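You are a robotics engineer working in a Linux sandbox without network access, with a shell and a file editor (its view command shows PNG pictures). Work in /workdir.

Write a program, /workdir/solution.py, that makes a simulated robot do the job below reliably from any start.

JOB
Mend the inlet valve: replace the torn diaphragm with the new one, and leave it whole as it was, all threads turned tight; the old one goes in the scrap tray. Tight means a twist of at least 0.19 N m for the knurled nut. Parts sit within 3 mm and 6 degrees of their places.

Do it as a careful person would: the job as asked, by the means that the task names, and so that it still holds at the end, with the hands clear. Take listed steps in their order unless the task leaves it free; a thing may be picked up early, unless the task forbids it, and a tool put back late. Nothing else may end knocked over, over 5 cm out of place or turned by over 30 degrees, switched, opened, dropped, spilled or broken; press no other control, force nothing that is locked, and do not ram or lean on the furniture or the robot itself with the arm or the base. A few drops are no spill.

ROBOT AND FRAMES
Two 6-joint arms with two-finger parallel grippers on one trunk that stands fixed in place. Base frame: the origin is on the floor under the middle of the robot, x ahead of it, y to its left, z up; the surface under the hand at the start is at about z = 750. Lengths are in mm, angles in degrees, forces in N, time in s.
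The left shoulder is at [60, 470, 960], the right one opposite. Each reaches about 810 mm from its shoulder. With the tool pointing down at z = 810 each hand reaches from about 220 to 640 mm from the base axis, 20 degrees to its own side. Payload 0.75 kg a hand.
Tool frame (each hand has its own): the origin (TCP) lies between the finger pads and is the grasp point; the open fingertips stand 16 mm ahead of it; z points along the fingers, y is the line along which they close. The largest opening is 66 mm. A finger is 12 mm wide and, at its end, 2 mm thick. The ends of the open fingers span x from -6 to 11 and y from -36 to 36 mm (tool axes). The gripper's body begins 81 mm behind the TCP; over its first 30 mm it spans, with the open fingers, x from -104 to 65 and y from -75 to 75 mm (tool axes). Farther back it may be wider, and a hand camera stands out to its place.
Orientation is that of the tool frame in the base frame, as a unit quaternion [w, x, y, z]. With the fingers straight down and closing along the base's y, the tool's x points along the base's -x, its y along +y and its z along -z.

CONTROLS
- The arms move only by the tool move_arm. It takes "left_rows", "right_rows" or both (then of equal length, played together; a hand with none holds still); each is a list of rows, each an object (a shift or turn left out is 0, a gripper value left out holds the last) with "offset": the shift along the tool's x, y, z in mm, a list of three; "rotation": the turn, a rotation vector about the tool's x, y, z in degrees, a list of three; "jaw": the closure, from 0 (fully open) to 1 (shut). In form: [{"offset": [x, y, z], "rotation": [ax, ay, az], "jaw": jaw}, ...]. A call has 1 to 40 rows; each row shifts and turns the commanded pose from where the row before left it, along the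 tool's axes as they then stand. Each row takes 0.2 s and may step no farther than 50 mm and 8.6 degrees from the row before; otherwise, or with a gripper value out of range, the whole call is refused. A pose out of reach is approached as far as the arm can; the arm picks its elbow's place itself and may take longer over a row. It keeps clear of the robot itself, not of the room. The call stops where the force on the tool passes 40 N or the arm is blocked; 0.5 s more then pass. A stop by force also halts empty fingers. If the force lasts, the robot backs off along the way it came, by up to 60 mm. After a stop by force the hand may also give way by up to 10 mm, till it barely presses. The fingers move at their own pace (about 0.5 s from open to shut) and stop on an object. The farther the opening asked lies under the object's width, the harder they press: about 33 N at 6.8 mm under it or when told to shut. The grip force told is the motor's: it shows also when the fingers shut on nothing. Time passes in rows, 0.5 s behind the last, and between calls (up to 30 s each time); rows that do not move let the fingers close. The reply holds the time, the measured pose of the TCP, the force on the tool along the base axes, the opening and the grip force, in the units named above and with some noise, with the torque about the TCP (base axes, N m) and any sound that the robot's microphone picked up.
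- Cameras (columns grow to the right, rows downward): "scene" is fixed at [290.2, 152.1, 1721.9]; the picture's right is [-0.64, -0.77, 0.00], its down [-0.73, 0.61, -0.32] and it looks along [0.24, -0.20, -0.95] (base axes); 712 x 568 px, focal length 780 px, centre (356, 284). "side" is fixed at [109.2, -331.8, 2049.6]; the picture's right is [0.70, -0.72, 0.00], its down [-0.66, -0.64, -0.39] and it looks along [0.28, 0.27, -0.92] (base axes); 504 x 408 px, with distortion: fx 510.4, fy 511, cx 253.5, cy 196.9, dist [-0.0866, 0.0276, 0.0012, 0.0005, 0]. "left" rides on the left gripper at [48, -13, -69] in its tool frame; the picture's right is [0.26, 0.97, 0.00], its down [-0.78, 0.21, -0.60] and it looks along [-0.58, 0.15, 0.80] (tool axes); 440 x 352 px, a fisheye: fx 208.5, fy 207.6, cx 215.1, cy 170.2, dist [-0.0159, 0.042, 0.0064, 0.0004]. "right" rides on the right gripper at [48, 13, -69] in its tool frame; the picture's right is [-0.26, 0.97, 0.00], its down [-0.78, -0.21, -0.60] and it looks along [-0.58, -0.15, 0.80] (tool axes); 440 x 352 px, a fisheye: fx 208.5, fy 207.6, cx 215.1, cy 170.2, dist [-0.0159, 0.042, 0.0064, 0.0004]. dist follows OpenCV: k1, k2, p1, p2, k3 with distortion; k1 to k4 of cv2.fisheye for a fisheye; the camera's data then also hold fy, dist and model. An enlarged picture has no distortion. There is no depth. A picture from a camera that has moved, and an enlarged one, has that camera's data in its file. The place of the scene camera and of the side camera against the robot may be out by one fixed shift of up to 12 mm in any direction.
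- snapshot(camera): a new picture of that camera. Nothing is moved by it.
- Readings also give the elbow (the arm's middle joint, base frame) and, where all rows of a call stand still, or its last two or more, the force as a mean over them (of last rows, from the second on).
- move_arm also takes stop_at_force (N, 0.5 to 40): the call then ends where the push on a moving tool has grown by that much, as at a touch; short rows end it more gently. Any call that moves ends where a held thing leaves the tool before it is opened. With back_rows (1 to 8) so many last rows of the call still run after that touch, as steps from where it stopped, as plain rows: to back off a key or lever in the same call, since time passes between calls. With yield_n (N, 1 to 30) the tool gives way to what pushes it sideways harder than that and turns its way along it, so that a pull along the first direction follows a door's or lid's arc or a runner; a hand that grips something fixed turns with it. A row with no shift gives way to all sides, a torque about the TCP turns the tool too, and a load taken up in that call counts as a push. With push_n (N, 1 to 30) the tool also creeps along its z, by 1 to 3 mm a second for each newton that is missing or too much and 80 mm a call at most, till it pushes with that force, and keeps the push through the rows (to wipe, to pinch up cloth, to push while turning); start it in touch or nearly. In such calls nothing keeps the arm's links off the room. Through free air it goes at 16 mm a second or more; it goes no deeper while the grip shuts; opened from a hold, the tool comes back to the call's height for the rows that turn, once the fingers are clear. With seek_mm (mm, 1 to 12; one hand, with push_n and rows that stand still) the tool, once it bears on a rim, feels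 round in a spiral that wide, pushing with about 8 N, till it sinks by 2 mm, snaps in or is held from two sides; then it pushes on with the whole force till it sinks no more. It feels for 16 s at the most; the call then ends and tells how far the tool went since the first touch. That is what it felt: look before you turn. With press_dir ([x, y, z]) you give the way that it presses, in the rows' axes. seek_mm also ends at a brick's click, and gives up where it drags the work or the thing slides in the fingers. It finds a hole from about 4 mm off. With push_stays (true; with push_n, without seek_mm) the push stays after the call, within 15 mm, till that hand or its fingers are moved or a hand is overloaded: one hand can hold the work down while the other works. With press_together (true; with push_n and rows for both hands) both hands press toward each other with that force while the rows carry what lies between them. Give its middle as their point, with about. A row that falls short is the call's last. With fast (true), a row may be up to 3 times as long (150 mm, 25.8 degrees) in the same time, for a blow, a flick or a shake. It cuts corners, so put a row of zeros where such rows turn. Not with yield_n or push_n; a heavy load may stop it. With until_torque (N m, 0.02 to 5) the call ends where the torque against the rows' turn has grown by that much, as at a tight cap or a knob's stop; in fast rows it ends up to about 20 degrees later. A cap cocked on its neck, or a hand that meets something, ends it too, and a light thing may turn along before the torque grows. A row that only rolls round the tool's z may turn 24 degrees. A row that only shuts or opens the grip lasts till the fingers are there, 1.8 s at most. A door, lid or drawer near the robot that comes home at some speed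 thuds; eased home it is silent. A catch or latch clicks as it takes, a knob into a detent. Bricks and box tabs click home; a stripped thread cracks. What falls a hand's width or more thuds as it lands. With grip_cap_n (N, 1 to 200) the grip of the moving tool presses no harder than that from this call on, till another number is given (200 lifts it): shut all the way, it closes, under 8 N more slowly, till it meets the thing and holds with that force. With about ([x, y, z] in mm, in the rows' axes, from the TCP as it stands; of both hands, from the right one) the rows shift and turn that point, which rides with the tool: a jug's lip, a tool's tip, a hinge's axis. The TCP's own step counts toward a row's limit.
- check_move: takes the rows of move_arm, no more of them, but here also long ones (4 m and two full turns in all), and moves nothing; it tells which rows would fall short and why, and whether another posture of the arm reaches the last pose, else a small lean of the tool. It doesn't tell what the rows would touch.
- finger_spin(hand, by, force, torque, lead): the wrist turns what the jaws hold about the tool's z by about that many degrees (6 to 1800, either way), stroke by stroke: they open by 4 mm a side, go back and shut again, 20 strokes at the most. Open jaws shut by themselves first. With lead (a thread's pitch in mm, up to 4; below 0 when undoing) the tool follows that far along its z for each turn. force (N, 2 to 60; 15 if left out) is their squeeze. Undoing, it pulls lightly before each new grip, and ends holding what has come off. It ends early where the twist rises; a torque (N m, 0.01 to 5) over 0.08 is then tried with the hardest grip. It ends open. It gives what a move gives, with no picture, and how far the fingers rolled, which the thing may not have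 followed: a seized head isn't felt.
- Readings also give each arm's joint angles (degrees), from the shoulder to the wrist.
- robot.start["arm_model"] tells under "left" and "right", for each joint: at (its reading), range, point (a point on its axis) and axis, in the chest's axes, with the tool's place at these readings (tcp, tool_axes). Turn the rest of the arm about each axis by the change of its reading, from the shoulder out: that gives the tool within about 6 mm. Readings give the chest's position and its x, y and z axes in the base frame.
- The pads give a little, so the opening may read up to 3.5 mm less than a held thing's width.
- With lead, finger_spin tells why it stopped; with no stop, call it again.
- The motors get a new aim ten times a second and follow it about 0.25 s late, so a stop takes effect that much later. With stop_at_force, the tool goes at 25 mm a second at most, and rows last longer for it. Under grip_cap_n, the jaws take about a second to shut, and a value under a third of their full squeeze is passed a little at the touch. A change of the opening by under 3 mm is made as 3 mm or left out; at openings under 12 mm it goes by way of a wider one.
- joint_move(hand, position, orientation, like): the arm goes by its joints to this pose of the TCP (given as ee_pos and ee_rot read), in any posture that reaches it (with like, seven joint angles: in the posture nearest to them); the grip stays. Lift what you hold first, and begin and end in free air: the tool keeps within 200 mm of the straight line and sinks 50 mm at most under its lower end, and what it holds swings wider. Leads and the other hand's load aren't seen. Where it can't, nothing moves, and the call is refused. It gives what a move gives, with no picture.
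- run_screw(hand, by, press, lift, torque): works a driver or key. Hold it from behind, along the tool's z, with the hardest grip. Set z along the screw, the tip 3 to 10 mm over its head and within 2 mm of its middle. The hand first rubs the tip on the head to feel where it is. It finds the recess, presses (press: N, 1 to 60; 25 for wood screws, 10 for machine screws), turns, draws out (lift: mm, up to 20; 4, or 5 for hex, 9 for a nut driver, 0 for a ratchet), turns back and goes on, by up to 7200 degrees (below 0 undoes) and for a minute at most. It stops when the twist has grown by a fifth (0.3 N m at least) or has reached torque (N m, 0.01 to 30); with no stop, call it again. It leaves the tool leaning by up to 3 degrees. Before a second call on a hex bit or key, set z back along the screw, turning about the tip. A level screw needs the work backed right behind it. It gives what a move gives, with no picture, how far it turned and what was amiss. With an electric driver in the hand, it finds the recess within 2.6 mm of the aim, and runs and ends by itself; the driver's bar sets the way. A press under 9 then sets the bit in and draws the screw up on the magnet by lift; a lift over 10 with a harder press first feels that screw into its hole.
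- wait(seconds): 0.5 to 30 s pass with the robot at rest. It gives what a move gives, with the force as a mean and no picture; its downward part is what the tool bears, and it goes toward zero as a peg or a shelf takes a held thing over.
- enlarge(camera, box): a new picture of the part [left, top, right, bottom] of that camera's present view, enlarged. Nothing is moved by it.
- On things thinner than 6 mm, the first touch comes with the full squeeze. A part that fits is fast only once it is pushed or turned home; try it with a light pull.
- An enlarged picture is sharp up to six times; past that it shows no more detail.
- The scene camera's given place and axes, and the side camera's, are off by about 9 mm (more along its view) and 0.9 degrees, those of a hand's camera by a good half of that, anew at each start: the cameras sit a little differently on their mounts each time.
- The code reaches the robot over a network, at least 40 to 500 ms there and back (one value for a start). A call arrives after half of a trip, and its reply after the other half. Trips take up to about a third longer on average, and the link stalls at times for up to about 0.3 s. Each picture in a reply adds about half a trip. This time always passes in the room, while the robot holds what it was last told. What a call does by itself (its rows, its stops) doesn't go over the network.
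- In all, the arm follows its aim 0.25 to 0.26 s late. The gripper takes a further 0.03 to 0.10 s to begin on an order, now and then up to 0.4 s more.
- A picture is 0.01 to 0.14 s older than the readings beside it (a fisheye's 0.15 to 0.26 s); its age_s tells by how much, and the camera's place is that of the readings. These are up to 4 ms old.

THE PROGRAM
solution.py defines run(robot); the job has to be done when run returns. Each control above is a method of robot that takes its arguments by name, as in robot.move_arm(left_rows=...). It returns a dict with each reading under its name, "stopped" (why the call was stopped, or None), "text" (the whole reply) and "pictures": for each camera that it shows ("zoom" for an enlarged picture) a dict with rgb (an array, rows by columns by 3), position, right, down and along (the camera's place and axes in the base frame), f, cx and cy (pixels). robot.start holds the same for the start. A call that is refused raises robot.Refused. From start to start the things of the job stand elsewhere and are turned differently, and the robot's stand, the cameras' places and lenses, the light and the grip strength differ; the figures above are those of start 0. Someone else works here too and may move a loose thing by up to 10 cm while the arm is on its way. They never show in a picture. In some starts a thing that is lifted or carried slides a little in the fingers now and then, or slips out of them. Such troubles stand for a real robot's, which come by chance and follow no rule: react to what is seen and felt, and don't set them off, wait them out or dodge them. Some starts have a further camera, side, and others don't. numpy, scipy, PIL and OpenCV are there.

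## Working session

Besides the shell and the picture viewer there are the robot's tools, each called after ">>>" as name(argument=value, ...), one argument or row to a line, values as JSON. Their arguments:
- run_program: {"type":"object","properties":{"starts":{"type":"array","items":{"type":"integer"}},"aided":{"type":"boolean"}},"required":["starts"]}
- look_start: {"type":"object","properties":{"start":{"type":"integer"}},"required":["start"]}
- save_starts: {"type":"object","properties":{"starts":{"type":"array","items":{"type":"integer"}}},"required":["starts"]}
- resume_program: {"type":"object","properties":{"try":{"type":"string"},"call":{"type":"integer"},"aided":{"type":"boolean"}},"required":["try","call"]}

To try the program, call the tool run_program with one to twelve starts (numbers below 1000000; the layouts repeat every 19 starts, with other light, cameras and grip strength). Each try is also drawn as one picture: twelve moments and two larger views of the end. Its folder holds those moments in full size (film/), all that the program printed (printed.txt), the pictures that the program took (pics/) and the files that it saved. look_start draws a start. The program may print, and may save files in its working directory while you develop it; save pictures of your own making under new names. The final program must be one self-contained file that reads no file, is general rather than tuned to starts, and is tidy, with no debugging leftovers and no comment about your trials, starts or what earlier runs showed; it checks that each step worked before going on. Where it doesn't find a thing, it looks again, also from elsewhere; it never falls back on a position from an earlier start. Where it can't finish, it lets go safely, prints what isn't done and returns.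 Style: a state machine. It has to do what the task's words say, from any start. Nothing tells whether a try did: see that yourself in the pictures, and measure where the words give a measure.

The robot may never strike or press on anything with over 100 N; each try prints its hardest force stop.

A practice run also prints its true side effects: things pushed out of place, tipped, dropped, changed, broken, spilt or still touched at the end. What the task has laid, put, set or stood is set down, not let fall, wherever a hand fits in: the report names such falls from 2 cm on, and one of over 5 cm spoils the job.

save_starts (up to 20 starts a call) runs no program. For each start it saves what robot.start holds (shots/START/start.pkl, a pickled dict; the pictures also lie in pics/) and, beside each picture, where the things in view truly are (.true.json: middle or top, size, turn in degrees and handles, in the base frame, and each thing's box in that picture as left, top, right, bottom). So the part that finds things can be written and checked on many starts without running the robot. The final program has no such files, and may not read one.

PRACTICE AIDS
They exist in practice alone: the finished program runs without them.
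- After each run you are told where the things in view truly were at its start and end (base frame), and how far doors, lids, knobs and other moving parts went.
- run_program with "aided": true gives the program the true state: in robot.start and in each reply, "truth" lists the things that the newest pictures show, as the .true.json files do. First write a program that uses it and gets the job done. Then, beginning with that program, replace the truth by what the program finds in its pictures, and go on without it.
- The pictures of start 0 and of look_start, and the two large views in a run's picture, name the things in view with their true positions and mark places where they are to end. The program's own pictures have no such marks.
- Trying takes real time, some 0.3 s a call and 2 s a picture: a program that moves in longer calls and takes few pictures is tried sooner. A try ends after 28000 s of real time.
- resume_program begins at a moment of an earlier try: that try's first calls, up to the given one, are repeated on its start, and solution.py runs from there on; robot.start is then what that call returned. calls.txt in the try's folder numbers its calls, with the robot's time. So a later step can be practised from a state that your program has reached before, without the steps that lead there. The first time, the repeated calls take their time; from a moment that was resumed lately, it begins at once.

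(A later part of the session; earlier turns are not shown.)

View /tmp/o.png

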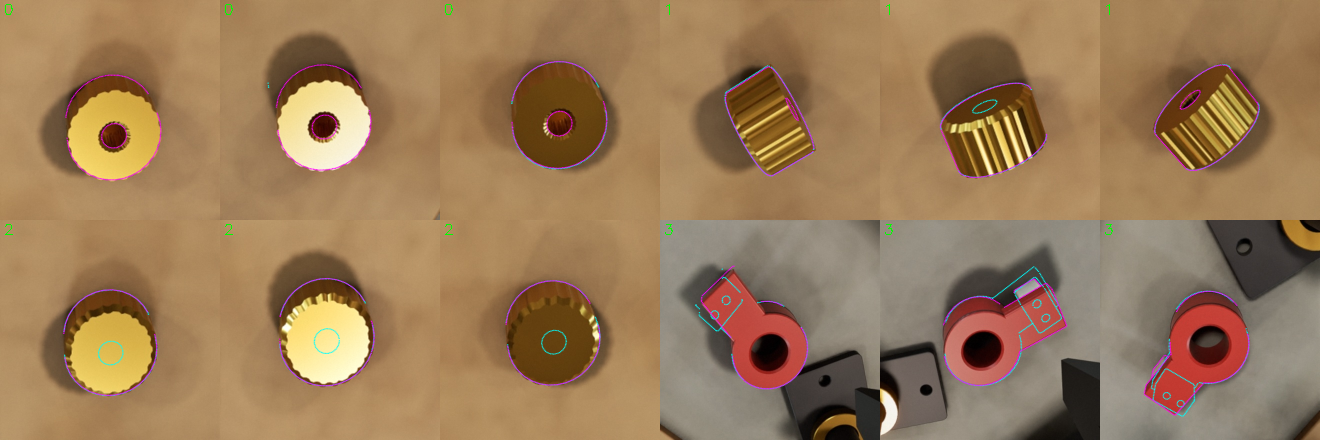

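```bash
cd /workdir && ls && wc -l src/*.py && cat build.sh
```

```text
__pycache__
build.sh
exp
old_exp_ctx3
old_src_ctx3
old_src_ctx7
pics
runs
shots
solution.py
src
start0
    91 src/a_head.py
   107 src/b_solid.py
    57 src/c_models.py
   198 src/d_vision.py
   141 src/e_eyes.py
    58 src/f_chain.py
   257 src/g_arm.py
    95 src/h_survey.py
   285 src/i_bench.py
   124 src/j_ground.py
   575 src/k_hand.py
   348 src/l_job.py
  2336 total
#!/bin/bash
# build.sh 'python expr using robot' (dev) ;  build.sh  (final)
cd /workdir
if [ -z "$1" ]; then cat src/[a-z]_*.py > solution.py; else (cat src/[a-z]_*.py exp/dev.py; printf '\ndef run(robot):\n    %s\n' "$1") > solution.py; fi
python3 -m py_compile solution.py
```

```bash
cd /workdir && cat src/a_head.py src/b_solid.py src/c_models.py
```

```text
"""Mend the inlet valve: strip it, swap the diaphragm, build it up again and tighten the nuts.

The arms are soft and their readings are off by millimetres and degrees, so every grasp and every
fit is steered by the hand's camera: small 3-D models of the parts are fitted to the edges in its
pictures. Lengths are in mm; angles are in radians unless a name or a call says degrees.
"""
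import copy
import itertools

import cv2
import numpy as np
from scipy.spatial.transform import Rotation

DEG = np.pi / 180


class Trouble(Exception):
    """A step did not work out. part is the thing, if any, that has to be looked for before the next try."""

    def __init__(self, message, part=None):
        super().__init__(message)
        self.part = part


# ---------------------------------------------------------------- poses (4 x 4 matrices)

def rigid(rot=None, pos=None):
    pose = np.eye(4)
    if rot is not None:
        pose[:3, :3] = rot
    if pos is not None:
        pose[:3, 3] = pos
    return pose


def shift(x=0.0, y=0.0, z=0.0):
    return rigid(pos=(x, y, z))


def turn(x=0.0, y=0.0, z=0.0):
    return rigid(cv2.Rodrigues(np.array([x, y, z], float))[0])


def inv(pose):
    return rigid(pose[:3, :3].T, -pose[:3, :3].T @ pose[:3, 3])


def from_vector(vec):
    return shift(*vec[:3]) @ turn(*vec[3:])


def to_vector(pose):
    return np.r_[pose[:3, 3], Rotation.from_matrix(pose[:3, :3]).as_rotvec()]


def apply(pose, points):
    return np.asarray(points, float) @ pose[:3, :3].T + pose[:3, 3]


def unit(vec):
    return vec / np.maximum(np.linalg.norm(vec, axis=-1, keepdims=True), 1e-12)


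def wrap(angle, period=2 * np.pi):
    return (angle + period / 2) % period - period / 2


def yaw_of(pose):
    return np.arctan2(pose[1, 0], pose[0, 0])


def lean_of(pose):
    return np.arccos(np.clip(pose[2, 2], -1, 1))


def upright(x, y, z, yaw=0.0):
    return shift(x, y, z) @ turn(z=yaw)


def levelled(pose):
    return upright(*pose[:3, 3], yaw_of(pose))


def apart(first, second):
    """The level distance between points."""
    return np.linalg.norm(np.asarray(first)[..., :2] - np.asarray(second)[..., :2], axis=-1)


def spread(*sigmas):
    """Covariance of a pose from three shifts (mm) and three turns (degrees)."""
    return np.diag(np.square(np.r_[sigmas[:3], np.radians(sigmas[3:])]))


# ---------------------------------------------------------------- convex solids

class Solid:
    """A convex body through rings of equally many corners, made of one stuff."""

    def __init__(self, stuff, rings, at=None, fit=True, creases=False):
        rings = np.array(rings, float)
        if at is not None:
            rings = apply(at, rings)
        self.stuff, self.fit, self.creases = stuff, fit, creases
        levels, n = rings.shape[:2]
        self.corners = rings.reshape(-1, 3)
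        self.middle = self.corners.mean(0)
        self.radius = np.linalg.norm(self.corners - self.middle, axis=1).max()
        after = np.roll(rings, -1, axis=1)
        sides = np.cross(after[1:] - rings[:-1], rings[1:] - after[:-1]).reshape(-1, 3)
        ends = [np.cross(rings[k], after[k]).sum(0) for k in (0, -1)]
        normals = unit(np.vstack([sides, ends]))
        anchors = np.vstack([rings[:-1].reshape(-1, 3), rings[0, :1], rings[-1, :1]])
        normals *= np.sign(np.sum(normals * (anchors - self.middle), axis=1))[:, None]
        self.normals, self.offsets = normals, np.sum(normals * anchors, axis=1)
        index = np.arange(levels * n).reshape(levels, n)
        side = index[:-1]
        below = np.vstack([np.full(n, side.size), side])
        above = np.vstack([side, np.full(n, side.size + 1)])
        self.edges = np.vstack([np.c_[index.ravel(), np.roll(index, -1, 1).ravel()],
                                np.c_[index[:-1].ravel(), index[1:].ravel()]])
        self.faces = np.vstack([np.c_[below.ravel(), above.ravel()],
                                np.c_[side.ravel(), np.roll(side, 1, 1).ravel()]])
        self.sharp = np.sum(normals[self.faces[:, 0]] * normals[self.faces[:, 1]], axis=1) < 0.5

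    def moved(self, pose):
        other = copy.copy(self)
        other.corners, other.middle = apply(pose, self.corners), apply(pose, self.middle)
        other.normals = self.normals @ pose[:3, :3].T
        other.offsets = self.offsets + other.normals @ pose[:3, 3]
        return other

    def outline(self, eye):
        """The edges that bound the body as seen from eye, and its creases if they are of use."""
        front = (self.normals @ eye > self.offsets)[self.faces]
        shown = front[:, 0] != front[:, 1]
        if self.creases:
            shown |= front.all(1) & self.sharp
        return self.edges[shown]

    def hit(self, eye, rays):
        """How far along each unit ray the body is met; infinite where it is missed."""
        far = np.full(len(rays), np.inf)
        to_middle = self.middle - eye
        near = np.flatnonzero(to_middle @ to_middle - (rays @ to_middle) ** 2 < self.radius ** 2)
        if near.size:
            slope = rays[near] @ self.normals.T
            reach = (self.offsets - self.normals @ eye) / np.where(np.abs(slope) < 1e-9, 1e-9, slope)
            enter = np.where(slope < 0, reach, -np.inf).max(1)
            leave = np.where(slope >= 0, reach, np.inf).min(1)
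            far[near] = np.where((enter < leave) & (enter > 0), enter, np.inf)
        return far

    def gaps(self, points):
        """About how far points lie outside the body; below zero inside it."""
        return (points @ self.normals.T - self.offsets).max(1)


def round_body(stuff, profile, sides=32, **options):
    """A body of revolution about z from (radius, height) pairs."""
    angle = np.arange(sides) * 2 * np.pi / sides
    return Solid(stuff, [np.c_[r * np.cos(angle), r * np.sin(angle), np.full(sides, z)]
                         for r, z in profile], **options)


def cylinder(stuff, radius, low, high, **options):
    return round_body(stuff, [(radius, low), (radius, high)], **options)


def disc(stuff, radius, height, **options):
    """A round mark or hole in a level face."""
    return cylinder(stuff, radius, height, height + 0.02, **options)


def block(stuff, length, width, low, high, corner=0.5, bevel=0.0, **options):
    """A box with rounded upright corners and bevelled top and bottom rims."""
    angle = (np.arange(4)[:, None] * 90 + np.linspace(0, 90, 5)).ravel() * DEG
    signs = np.repeat([[1, 1], [-1, 1], [-1, -1], [1, -1]], 5, axis=0)
    centres = signs * [length / 2 - corner, width / 2 - corner]
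    levels = [(bevel, low), (0, low + bevel), (0, high - bevel), (bevel, high)] if bevel else [(0, low), (0, high)]
    return Solid(stuff, [np.c_[centres + max(corner - cut, 0.05) * np.c_[np.cos(angle), np.sin(angle)],
                               np.full(20, z)] for cut, z in levels], **options)


def corners_of(solids):
    return np.vstack([solid.corners for solid in solids])


def radius_of(solids):
    return np.linalg.norm(corners_of(solids)[:, :2], axis=1).max()


def lowest(solids, pose):
    return apply(pose, corners_of(solids))[:, 2].min()


def resting(solids, tilt):
    """The pose in which a model, tilted by a rotation vector, touches the plane z = 0 from above."""
    return shift(z=-lowest(solids, turn(*tilt))) @ turn(*tilt)


# ---------------------------------------------------------------- the things and the gripper
# A part's origin is the middle of its foot, the board's that of its top.
# The valve's x runs along its studs to the hose barb, and the coil's socket stands out on the side of -y.

STUD = 38.0
STUD_TOP = 114.0
THREAD = 6.0   # a nut comes free this high over its seat; it climbs 1 mm a turn
PLUG = shift(y=-35.1)
ALONG_X = shift(z=25) @ turn(y=90 * DEG)

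BODY = [
    block('green', 150.3, 96.1, 0, 13, 2.5, 3.3),
    block('white', 96.4, 56.5, 33, 40.8, 2.8),
    block('white', 96, 56, 13, 33, 2.8, fit=False),
    cylinder('white', 8, 48, 76, at=ALONG_X, fit=False),
    cylinder('brass', 13, -60, -48, at=ALONG_X, fit=False),
    cylinder('brass', 6, -72, -60, at=ALONG_X, fit=False),
] + [round_body('steel', [(3, 42), (3, STUD_TOP - 1.2), (2, STUD_TOP)], at=shift(x), sides=16, fit=False)
     for x in (-STUD, STUD)]
PLUNGER = [cylinder('steel', 6, 0, 26.5), cylinder('steel', 3, 26.5, 33)]
SPRING = [cylinder('copper', 5.85, 0, 12)]
BONNET = [
    block('black', 96.1, 50.1, 0, 7, 4.2),
    cylinder('brass', 19, 14, 23, fit=False),
    cylinder('black', 10, 7, 62, fit=False),
]
COIL = [
    cylinder('red', 20.55, 0, 29.5),
    block('red', 22, 34.1, 0.4, 11.5, at=shift(y=-27.05)),
    block('white', 20, 13, 11.5, 30.65, 1.2, 0.3, at=PLUG),
    disc('brass', 2, 30.65, at=PLUG @ shift(-4.5), sides=16),
    disc('brass', 2, 30.65, at=PLUG @ shift(4.5), sides=16),
]
YOKE = [block('steel', 99.9, 30, 0, 7.8, 5, 0.3), disc('black', 11.45, 7.8)]
NUT = [round_body('brass', [(11.9, 0), (12.38, 0.45), (12.38, 12.8), (11.9, 13.25)]), disc('any', 3.3, -0.02, sides=16)]
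TRAY_HALF = np.array([55.0, 42.5])
TRAY = [block('tray', 110, 85, 0, 22, 6)]
TRAY_FLOOR = [block('tray', 130, 105, 0, 4)]
BOARD_HALF = np.array([310.0, 115.0])
BOARD_THICKNESS = 9.0
BOARD = [block('wood', *2 * BOARD_HALF, -BOARD_THICKNESS, 0)]
TABLE_TOP = 750.0
TABLE = [block('table', 800, 1400, -20, 0, at=shift(x=550))]


def diaphragm_solids(stuff):
    return [cylinder(stuff, 19, 0.5, 4), cylinder(stuff, 9, 4, 21.6, creases=True), disc('black', 6.5, 21.6)]


def finger_solids(opening, fit=False):
    """Both fingers in the tool's frame. Each level: z, the far and the near x, and the faces' offsets."""
    levels = [(16.4, -2.05, 7.95, 0, 1.0, 1.5), (-43.6, -22.7, 18.1, 5.7, 21, 33)]
    return [Solid('finger', [[(far, side * (opening / 2 + inner), z), (near, side * (opening / 2 + inner), z),
                              (near, side * (opening / 2 + near_back), z), (far, side * (opening / 2 + far_back), z)]
                             for z, far, near, inner, far_back, near_back in levels], fit=fit) for side in (-1, 1)]
```

```bash
cd /workdir && cat src/d_vision.py src/e_eyes.py src/f_chain.py
```

```text
# ---------------------------------------------------------------- fitting models to pictures

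def log_colour(rgb):
    """Brightness, red against green and yellow against blue, all as logarithms."""
    return np.log(np.asarray(rgb, np.float32) + 10) @ np.float32([[1 / 3, 1, 0.5], [1 / 3, -1, 0.5], [1 / 3, 0, -1]])


# Each stuff's usual colour, and how far its brightness and its two hues stray.
STUFFS = {
    'wood': ((160, 115, 70), (0.25, 0.06, 0.10)),
    'table': ((160, 148, 128), (0.30, 0.06, 0.10)),
    'green': ((55, 72, 52), (0.25, 0.07, 0.10)),
    'white': ((200, 185, 162), (0.35, 0.06, 0.10)),
    'black': ((40, 34, 30), (0.45, 0.12, 0.14)),
    'red': ((140, 30, 24), (0.35, 0.20, 0.15)),
    'tray': ((200, 60, 45), (0.35, 0.20, 0.15)),
    'blue': ((25, 55, 115), (0.40, 0.22, 0.35)),
    'brown': ((95, 62, 40), (0.35, 0.10, 0.14)),
    'copper': ((170, 85, 40), (0.55, 0.18, 0.25)),
    'brass': ((150, 100, 30), (0.55, 0.14, 0.30)),
    'steel': ((160, 140, 125), (0.70, 0.20, 0.22)),
    'finger': ((22, 19, 16), (0.45, 0.15, 0.20)),
    'any': ((110, 95, 80), (1.00, 0.40, 0.45)),
}
STUFF_NAMES = list(STUFFS)
STUFF_MEAN = log_colour([colour for colour, _ in STUFFS.values()])
STUFF_VAR = np.square([stray for _, stray in STUFFS.values()])
IS_GROUND = np.isin(STUFF_NAMES, ['wood', 'table', 'tray'])   # these hide nothing, even of a model that is guessed too low


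def cast(scene, rays):
    """How far unit rays from the origin go in a scene, a list of (solids, pose), and what stuff they meet."""
    far = np.full(len(rays), np.inf)
    stuff = np.full(len(rays), STUFF_NAMES.index('any'))
    for solids, pose in scene:
        eye, local = inv(pose)[:3, 3], rays @ pose[:3, :3]
        for solid in solids:
            reach = solid.hit(eye, local)
            nearer = reach < far
            far[nearer], stuff[nearer] = reach[nearer], STUFF_NAMES.index(solid.stuff)
    return far, stuff


class View:
    """A pinhole picture."""

    def __init__(self, picture):
        self.rgb = cv2.GaussianBlur(picture['rgb'].astype(np.float32), (0, 0), 0.6)
        self.f = picture['f']
        self.centre = np.array([picture['cx'], picture['cy']]) - 0.5
        self.size = np.array(self.rgb.shape[1::-1])

    def project(self, points):
        return self.f * points[:, :2] / np.maximum(points[:, 2:], 1.0) + self.centre

    def rays(self, pixels):
        return unit(np.c_[(pixels - self.centre) / self.f, np.ones(len(pixels))])

    def inside(self, pixels, margin=0):
        return np.all((pixels >= margin) & (pixels <= self.size - 1 - margin), axis=-1)

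    def colours(self, pixels):
        pixels = np.float32(pixels)
        return cv2.remap(self.rgb, pixels[..., 0], pixels[..., 1], cv2.INTER_LINEAR, borderMode=cv2.BORDER_REPLICATE)


class Edges:
    """Points on a model's visible edges, with the change of colour that is to be expected across each."""

    def __init__(self, view, solids, pose, others, spacing=4.0, guard=3.0):
        eye = inv(pose)[:3, 3]
        points, normals, origin = [np.zeros((0, 3))], [np.zeros((0, 2))], [np.zeros((0, 4))]
        for number, solid in enumerate(solids):
            edges = solid.outline(eye)
            if not solid.fit or not len(edges):
                continue
            seen = apply(pose, solid.corners)
            edges = edges[(seen[edges, 2] > 10).all(1)]
            pixels = view.project(seen)
            step = pixels[edges[:, 1]] - pixels[edges[:, 0]]
            length = np.linalg.norm(step, axis=1)
            ends = np.cumsum(length)
            marks = np.arange(spacing / 2, length.sum(), spacing)
            which = np.searchsorted(ends, marks)
            part = 1 - (ends[which] - marks) / length[which]
            first, second = solid.corners[edges[which, 0]], solid.corners[edges[which, 1]]
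            points.append(first + part[:, None] * (second - first))
            normals.append(unit(step[which])[:, ::-1] * [1, -1])
            origin.append(np.c_[np.full(len(which), number), edges[which], part])
        points, normals, origin = np.vstack(points), np.vstack(normals), np.vstack(origin)
        seen = apply(pose, points)
        pixels = view.project(seen)
        keep = view.inside(pixels, 3)
        points, normals, origin, seen, pixels = (a[keep] for a in (points, normals, origin, seen, pixels))
        probes = np.vstack([pixels + side * normals for side in (-guard, -1.0, 1.0, guard)])
        far, stuff = (a.reshape(4, -1) for a in cast([(solids, pose)] + others, view.rays(probes)))
        depth = np.linalg.norm(seen, axis=1)
        slack = 1.5 + 4 * depth / view.f
        keep = ((far > depth - slack) | IS_GROUND[stuff])[1:3].all(0) & (stuff[0] == stuff[1]) & (stuff[2] == stuff[3])
        keep &= (stuff[1] != stuff[2]) | np.array([s.creases for s in solids])[origin[:, 0].astype(int)]
        self.points, self.normals, self.origin = points[keep], normals[keep], origin[keep]
        before, after = stuff[1, keep], stuff[2, keep]
        self.sides = np.c_[before, after]
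        self.change = (STUFF_MEAN[after] - STUFF_MEAN[before]) * [0.85, 0.65, 0.62]
        self.stray = STUFF_VAR[after] + STUFF_VAR[before] + np.square(self.change * [0.15, 0.3, 0.3])

    def scan(self, view, pixels, reach, pitch=0.5):
        """Look across each edge. Gives the offsets, the contrast and how well each place matches."""
        lag = int(round(2 / pitch))
        offsets = np.arange(-int(reach / pitch) - lag, int(reach / pitch) + lag + 1) * pitch
        line = pixels[:, None] + offsets[None, :, None] * self.normals[:, None]
        along = 1.2 * self.normals[:, None, ::-1] * [1, -1]
        rgb = (view.colours(line - along) + view.colours(line) + view.colours(line + along)) / 3
        tone = log_colour(rgb)
        change = tone[:, 2 * lag:] - tone[:, :-2 * lag]
        size = np.sum(np.square(change / np.float32([0.22, 0.10, 0.16])), axis=2)
        odd = np.sum(np.square(change - self.change[:, None]) / self.stray[:, None], axis=2)
        match = size / (1 + size) / (1 + odd / 6) ** 3 * view.inside(line[:, lag:-lag], 2)
        contrast = np.linalg.norm(rgb[:, lag + 1:1 - lag] - rgb[:, lag - 1:-lag - 1], axis=2)
        return offsets[lag:-lag], contrast, match


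class Fit:
    """A model's pose in the camera's frame, its information matrix, and how many of its edge points were found and missed."""

    def __init__(self, pose, info=None, count=0, missed=0):
        self.pose, self.count, self.missed = pose, count, missed
        self.share = count / max(count + missed, 1)
        self.info = np.zeros((6, 6)) if info is None else info


def edge_slopes(view, edges, pose):
    """Pixels of the edge points, and how they move across their edges with the model's own six motions."""
    seen = apply(pose, edges.points)
    pixels = view.project(seen)
    across = np.c_[edges.normals, -np.sum(edges.normals * seen[:, :2], axis=1) / seen[:, 2]] * view.f / seen[:, 2:]
    across = across @ pose[:3, :3]
    return pixels, np.c_[across, np.cross(edges.points, across)]


def coarse_pose(view, solids, guess, prior, others):
    """The best of many poses drawn round the guess, narrowed down in a few rounds."""
    edges = Edges(view, solids, guess, others, spacing=7.0)
    if len(edges.points) < 8:
        return guess
    pixels, slopes = edge_slopes(view, edges, guess)
    sway = np.sqrt(np.einsum('ij,jk,ik->i', slopes, prior, slopes))
    reach = float(np.clip(3 * np.percentile(sway, 80), 6, 90))
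    offsets, _, match = edges.scan(view, pixels, reach, pitch=1.0)
    match = np.float32(np.pad(match - match.mean(1, keepdims=True), ((0, 0), (1, 1))))
    rng, rows = np.random.default_rng(0), np.arange(len(pixels))
    root = np.linalg.cholesky(prior)
    draws = np.vstack([np.zeros(6), 1.2 * rng.standard_normal((2500, 6))])
    for blur in (reach / 8, reach / 16, reach / 32, reach / 64):
        soft = cv2.GaussianBlur(match, (0, 1), max(blur, 0.8))
        soft /= max(float(np.percentile(soft.max(1), 75)), 1e-3)
        moved = np.rint(draws @ root.T @ slopes.T - offsets[0] + 1).astype(int)
        score = soft[rows, np.clip(moved, 0, soft.shape[1] - 1)].mean(1) - 0.004 * np.sum(draws ** 2, axis=1)
        best = draws[np.argsort(-score)[:25]]
        gain = root.T @ slopes.T @ slopes @ root / len(rows) / max(blur, 1.0) ** 2
        jitter = np.linalg.cholesky(np.linalg.inv(2 * gain + 4 * np.eye(6)))
        draws = np.vstack([best, np.repeat(best, 60, axis=0) + rng.standard_normal((1500, 6)) @ jitter.T])
    return guess @ from_vector(root @ best[0])


def edge_offsets(view, edges, pixels, width):
    """For each edge point the offset to the likeliest edge in the picture, and that edge's worth."""
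    offsets, contrast, match = edges.scan(view, pixels, 2.5 * width + 1)
    peak = (contrast[:, 1:-1] >= contrast[:, :-2]) & (contrast[:, 1:-1] > contrast[:, 2:])
    strength = contrast[:, 1:-1] / (contrast.max(1, keepdims=True) + 1e-6)
    worth = peak * match[:, 1:-1] * np.sqrt(strength)
    best = np.argmax(worth * np.exp(-0.5 * (offsets[1:-1] / width) ** 2), axis=1)
    rows = np.arange(len(best))
    low, top, high = (contrast[rows, best + k] for k in range(3))
    return offsets[best + 1] + 0.25 * (high - low) / np.maximum(2 * top - low - high, 1e-3), worth[rows, best]


def fit_model(view, solids, guess, prior, others=()):
    """Fit a model to the picture, from a guess whose covariance in the model's own axes is prior."""
    others = list(others)
    pose = coarse_pose(view, solids, guess, prior, others)
    firmness = np.linalg.inv(prior)
    for width in (4.0, 2.5, 1.6):
        edges = Edges(view, solids, pose, others)
        if len(edges.points) < 8:
            return Fit(pose)
        noise = np.hypot(0.5, 0.12 * view.f / np.linalg.norm(pose[:3, 3]))
        for _ in range(3):
            pixels, slopes = edge_slopes(view, edges, pose)
            offset, worth = edge_offsets(view, edges, pixels, width * noise / 0.6)
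            weight = np.minimum(worth / 0.4, 1) / (1 + (offset / (0.8 * width * noise)) ** 2) ** 2 / (3 * noise) ** 2
            info = slopes.T @ (weight[:, None] * slopes)
            pull = slopes.T @ (weight * offset) - firmness @ to_vector(inv(guess) @ pose)
            pose = pose @ from_vector(np.linalg.solve(info + firmness, pull))
    found = (worth > 0.12) & (np.abs(offset) < 2.2 * noise)
    return Fit(pose, info, int(found.sum()), int((~found).sum()))


# ---------------------------------------------------------------- cameras, and searching their pictures

TONE_SCALE = np.float32([0.45, 0.14, 0.2])
EDGE_WEIGHT = 3.0


def camera_pose(picture):
    axes = np.transpose([picture['right'], picture['down'], picture['along']])
    return rigid(Rotation.from_matrix(axes).as_matrix(), picture['position'])


def camera_pixels(picture, points):
    """Where points, given in a camera's frame, lie in its plain picture."""
    side = np.maximum(np.hypot(points[..., 0], points[..., 1]), 1e-6)
    terms = picture.get('dist', np.zeros(4))
    if picture.get('model') == 'fisheye':
        angle = np.arctan2(side, points[..., 2])
        radius = angle * (1 + sum(k * angle ** (2 * n + 2) for n, k in enumerate(terms)))
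    else:
        slope = np.minimum(side / np.maximum(points[..., 2], 1e-3), 1.5)
        radius = slope * (1 + terms[0] * slope ** 2 + terms[1] * slope ** 4)
    focal = np.array([picture['f'], picture.get('fy', picture['f'])])
    return points[..., :2] * (radius / side)[..., None] * focal + [picture['cx'] - 0.5, picture['cy'] - 0.5]


def template(solids, pose, eye, pitch):
    """Points on and just round a model, and the features that they show on wood and on the bare table."""
    corners = apply(pose, corners_of(solids))
    middle = corners.mean(0)
    rim = int(np.linalg.norm(corners - middle, axis=1).max() / pitch) + 5
    right = unit(np.cross(middle - eye, [0.8, 0.6, 0.0]))
    down = unit(np.cross(middle - eye, right))
    line = np.arange(-rim, rim + 1) * pitch
    rays = unit(middle - eye + line[:, None, None] * right + line[None, :, None] * down)
    far, stuff = (a.reshape(rays.shape[:2]) for a in cast([(solids, shift(*-eye) @ pose)], rays.reshape(-1, 3)))
    hit = np.isfinite(far)
    depth = np.where(hit, far, cv2.erode(np.minimum(far, 1e6), np.ones((7, 7))))
    edge = cv2.morphologyEx(np.uint8(stuff), cv2.MORPH_GRADIENT, np.ones((3, 3))) > 0
    chosen = np.random.default_rng(0).permutation(np.argwhere(depth < 1e6))[:260]
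    chosen = tuple(chosen.T)
    features = [np.c_[STUFF_MEAN[np.where(hit, stuff, STUFF_NAMES.index(ground))[chosen]] / TONE_SCALE,
                      0.8 * EDGE_WEIGHT * edge[chosen]] for ground in ('wood', 'table')]
    return eye + rays[chosen] * depth[chosen][:, None], np.float32(features).transpose(1, 2, 0)


class Snapshot:
    """A camera's whole picture, in which things are looked up by their places in the room."""

    def __init__(self, picture, camera):
        self.picture, self.camera = picture, camera

    def features(self, blur):
        """Each pixel's tone, and how much of an edge lies near it."""
        tone = log_colour(cv2.GaussianBlur(np.float32(self.picture['rgb']), (0, 0), blur)) / TONE_SCALE
        step = np.sum(np.square(cv2.morphologyEx(tone, cv2.MORPH_GRADIENT, np.ones((2 * int(blur + 1) + 1,) * 2))), axis=2)
        return np.dstack([tone, EDGE_WEIGHT * step / (step + 0.5)])

    def layer(self, image, xs, ys, height):
        """What an image of this picture's size holds on a level grid; zero out of view."""
        grid = np.dstack(np.broadcast_arrays(xs[:, None], ys[None], height))
        pixels = np.float32(camera_pixels(self.picture, apply(inv(self.camera), grid)))
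        return cv2.remap(image, pixels[..., 0], pixels[..., 1], cv2.INTER_LINEAR)

    def likeness(self, solids, around, reach, yaws, pitch):
        """How much the picture looks like the model, for each turn and each level shift from the pose around."""
        eye, origin = self.camera[:3, 3], around[:3, 3]
        features = self.features(max(0.4 * pitch * self.picture['f'] / np.linalg.norm(origin - eye), 0.6))
        templates = [template(solids, around @ turn(z=yaw), eye, pitch) for yaw in yaws]
        cells = [np.rint((points - origin) / pitch).astype(int) for points, _ in templates]
        steps, rim = int(reach / pitch), np.abs(np.vstack(cells)[:, :2]).max()
        line = np.arange(-steps - rim, steps + rim + 1) * pitch
        layers = {level: self.layer(features, origin[0] + line, origin[1] + line, origin[2] + level * pitch)
                  for level in np.unique(np.vstack(cells)[:, 2])}
        energies = {level: np.sum(np.square(layer), axis=2) for level, layer in layers.items()}
        scores = []
        for places, (_, wanted) in zip(cells, templates):
            wanted = wanted - wanted.mean(0)
            total = energy = agreement = 0
            for (row, column, level), weights in zip(places, wanted):
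                window = np.s_[rim + row:rim + row + 2 * steps + 1, rim + column:rim + column + 2 * steps + 1]
                seen = np.ascontiguousarray(layers[level][window])
                total, energy = total + seen, energy + energies[level][window]
                agreement = agreement + seen.reshape(-1, 4) @ weights
            variance = energy.ravel() - np.sum(np.square(total), axis=2).ravel() / len(places)
            score = 2 * agreement / (variance[:, None] + np.sum(np.square(wanted), axis=(0, 1)))
            scores.append(score.max(1).reshape(energy.shape))
        return np.array(scores)

    def likely_poses(self, solids, around, reach, swing, count=4):
        """The scores and poses, on the level of around and within reach (mm) and swing (degrees) of it, of the best matches."""
        size = radius_of(solids)
        pitch, step = float(np.clip(size / 13, 2.5, 8)), float(np.clip(900 / size, 3, 15))
        yaws = np.linspace(-swing, swing, 2 * round(swing / step) + 1) * DEG
        scores = self.likeness(solids, around, reach, yaws, pitch)
        line = (np.arange(scores.shape[1]) - scores.shape[1] // 2) * pitch
        best = scores.max()
        for _ in range(count):
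            which, row, column = np.unravel_index(np.argmax(scores), scores.shape)
            if scores[which, row, column] < max(0.15, 0.55 * best):
                return
            yield scores[which, row, column], shift(line[row], line[column]) @ around @ turn(z=yaws[which])
            near = np.hypot(line[:, None] - line[row], line[None] - line[column]) < min(size, 40)
            scores[near & (np.abs(wrap(yaws - yaws[which])) < 50 * DEG)[:, None, None]] = -1


class Eye:
    """A camera that stays where it is."""

    def __init__(self, robot, name):
        picture = robot.start['pictures'][name]
        self.robot, self.name = robot, name
        self.lens = {key: value for key, value in picture.items() if key != 'rgb'}
        self.frame = np.array(picture['rgb'].shape[1::-1])
        self.view = None

    @property
    def camera(self):
        return camera_pose(self.lens)

    def own_parts(self):
        """What the camera sees of its bearer, as entries of a scene."""
        return []

    def note_pose(self, picture):
        """A fixed camera learns nothing from the pose that a picture tells."""

    def snapshot(self):
        picture = self.robot.snapshot(camera=self.name)['pictures'][self.name]
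        self.note_pose(picture)
        return Snapshot(picture, self.camera)

    def zoom(self, points, margin=8):
        """Take a new, enlarged view that holds some points of the room."""
        pixels = camera_pixels(self.lens, apply(inv(self.camera), points))
        low = np.clip(pixels.min(0) - margin, 0, self.frame - 40)
        high = np.clip(pixels.max(0) + margin, low + 40, self.frame)
        picture = self.robot.enlarge(camera=self.name, box=[int(v) for v in np.r_[low, high]])['pictures']['zoom']
        self.note_pose(picture)
        self.view = View(picture)


# ---------------------------------------------------------------- one arm's kinematics

JOINTS = [0, 1, 3, 4, 5, 6]


class Chain:
    """The arm as its motors read it."""

    def __init__(self, model, chest):
        self.zero = np.radians(np.array(model['at'])[JOINTS])
        self.range = np.radians(np.array(model['range'])[JOINTS])
        self.points = apply(chest, np.array(model['point'])[JOINTS])
        self.axes = unit(np.array(model['axis'])[JOINTS] @ chest[:3, :3].T)
        self.tool = chest @ rigid(Rotation.from_matrix(np.transpose(model['tool_axes'])).as_matrix(), model['tcp'])
        self.shoulder = self.points[1]
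        self.roll_way = np.sign(self.axes[5] @ self.tool[:3, 2])

    def solve(self, angles):
        """The tool's pose, its Jacobian in base axes, and the elbow's place."""
        pose, points, axes = np.eye(4), [], []
        for point, axis, angle in zip(self.points, self.axes, angles - self.zero):
            points.append(pose[:3, :3] @ point + pose[:3, 3])
            axes.append(pose[:3, :3] @ axis)
            rot = cv2.Rodrigues(axis * angle)[0]
            pose = pose @ rigid(rot, point - rot @ point)
        pose = pose @ self.tool
        return pose, np.hstack([np.cross(axes, pose[:3, 3] - points), axes]).T, points[2]

    def pose(self, angles):
        return self.solve(angles)[0]

    def rough(self, pose):
        """Joint angles of the usual posture that come near to a pose."""
        x, y = pose[:2, 3] - self.shoulder[:2]
        angles = np.r_[np.arctan2(y, x) * np.sign(self.axes[0, 2]), np.radians([20, 80, 0, 80, 0])]
        now, slopes, _ = self.solve(angles)
        angles[5] = wrap(yaw_of(pose) - yaw_of(now)) * np.sign(slopes[5, 5])
        return angles

    def angles(self, pose, near=None):
        """The joint angles for a pose, sought from near; None where there are none."""
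        angles = self.rough(pose) if near is None else np.array(near, float)
        for _ in range(40):
            now, slopes, _ = self.solve(angles)
            miss = pose_gap(now, pose)
            if np.abs(miss * [1, 1, 1, 300, 300, 300]).max() < 0.01:
                return angles
            step = np.linalg.solve(slopes + 1e-9 * np.eye(6), miss)
            angles += step * min(1.0, 0.3 / np.abs(step).max())
            angles[2] = max(angles[2], 13 * DEG)
        return None


def pose_gap(start, end):
    """The shift and the turn that lead from start to end, in base axes."""
    return np.r_[end[:3, 3] - start[:3, 3], cv2.Rodrigues(end[:3, :3] @ start[:3, :3].T)[0].ravel()]
```

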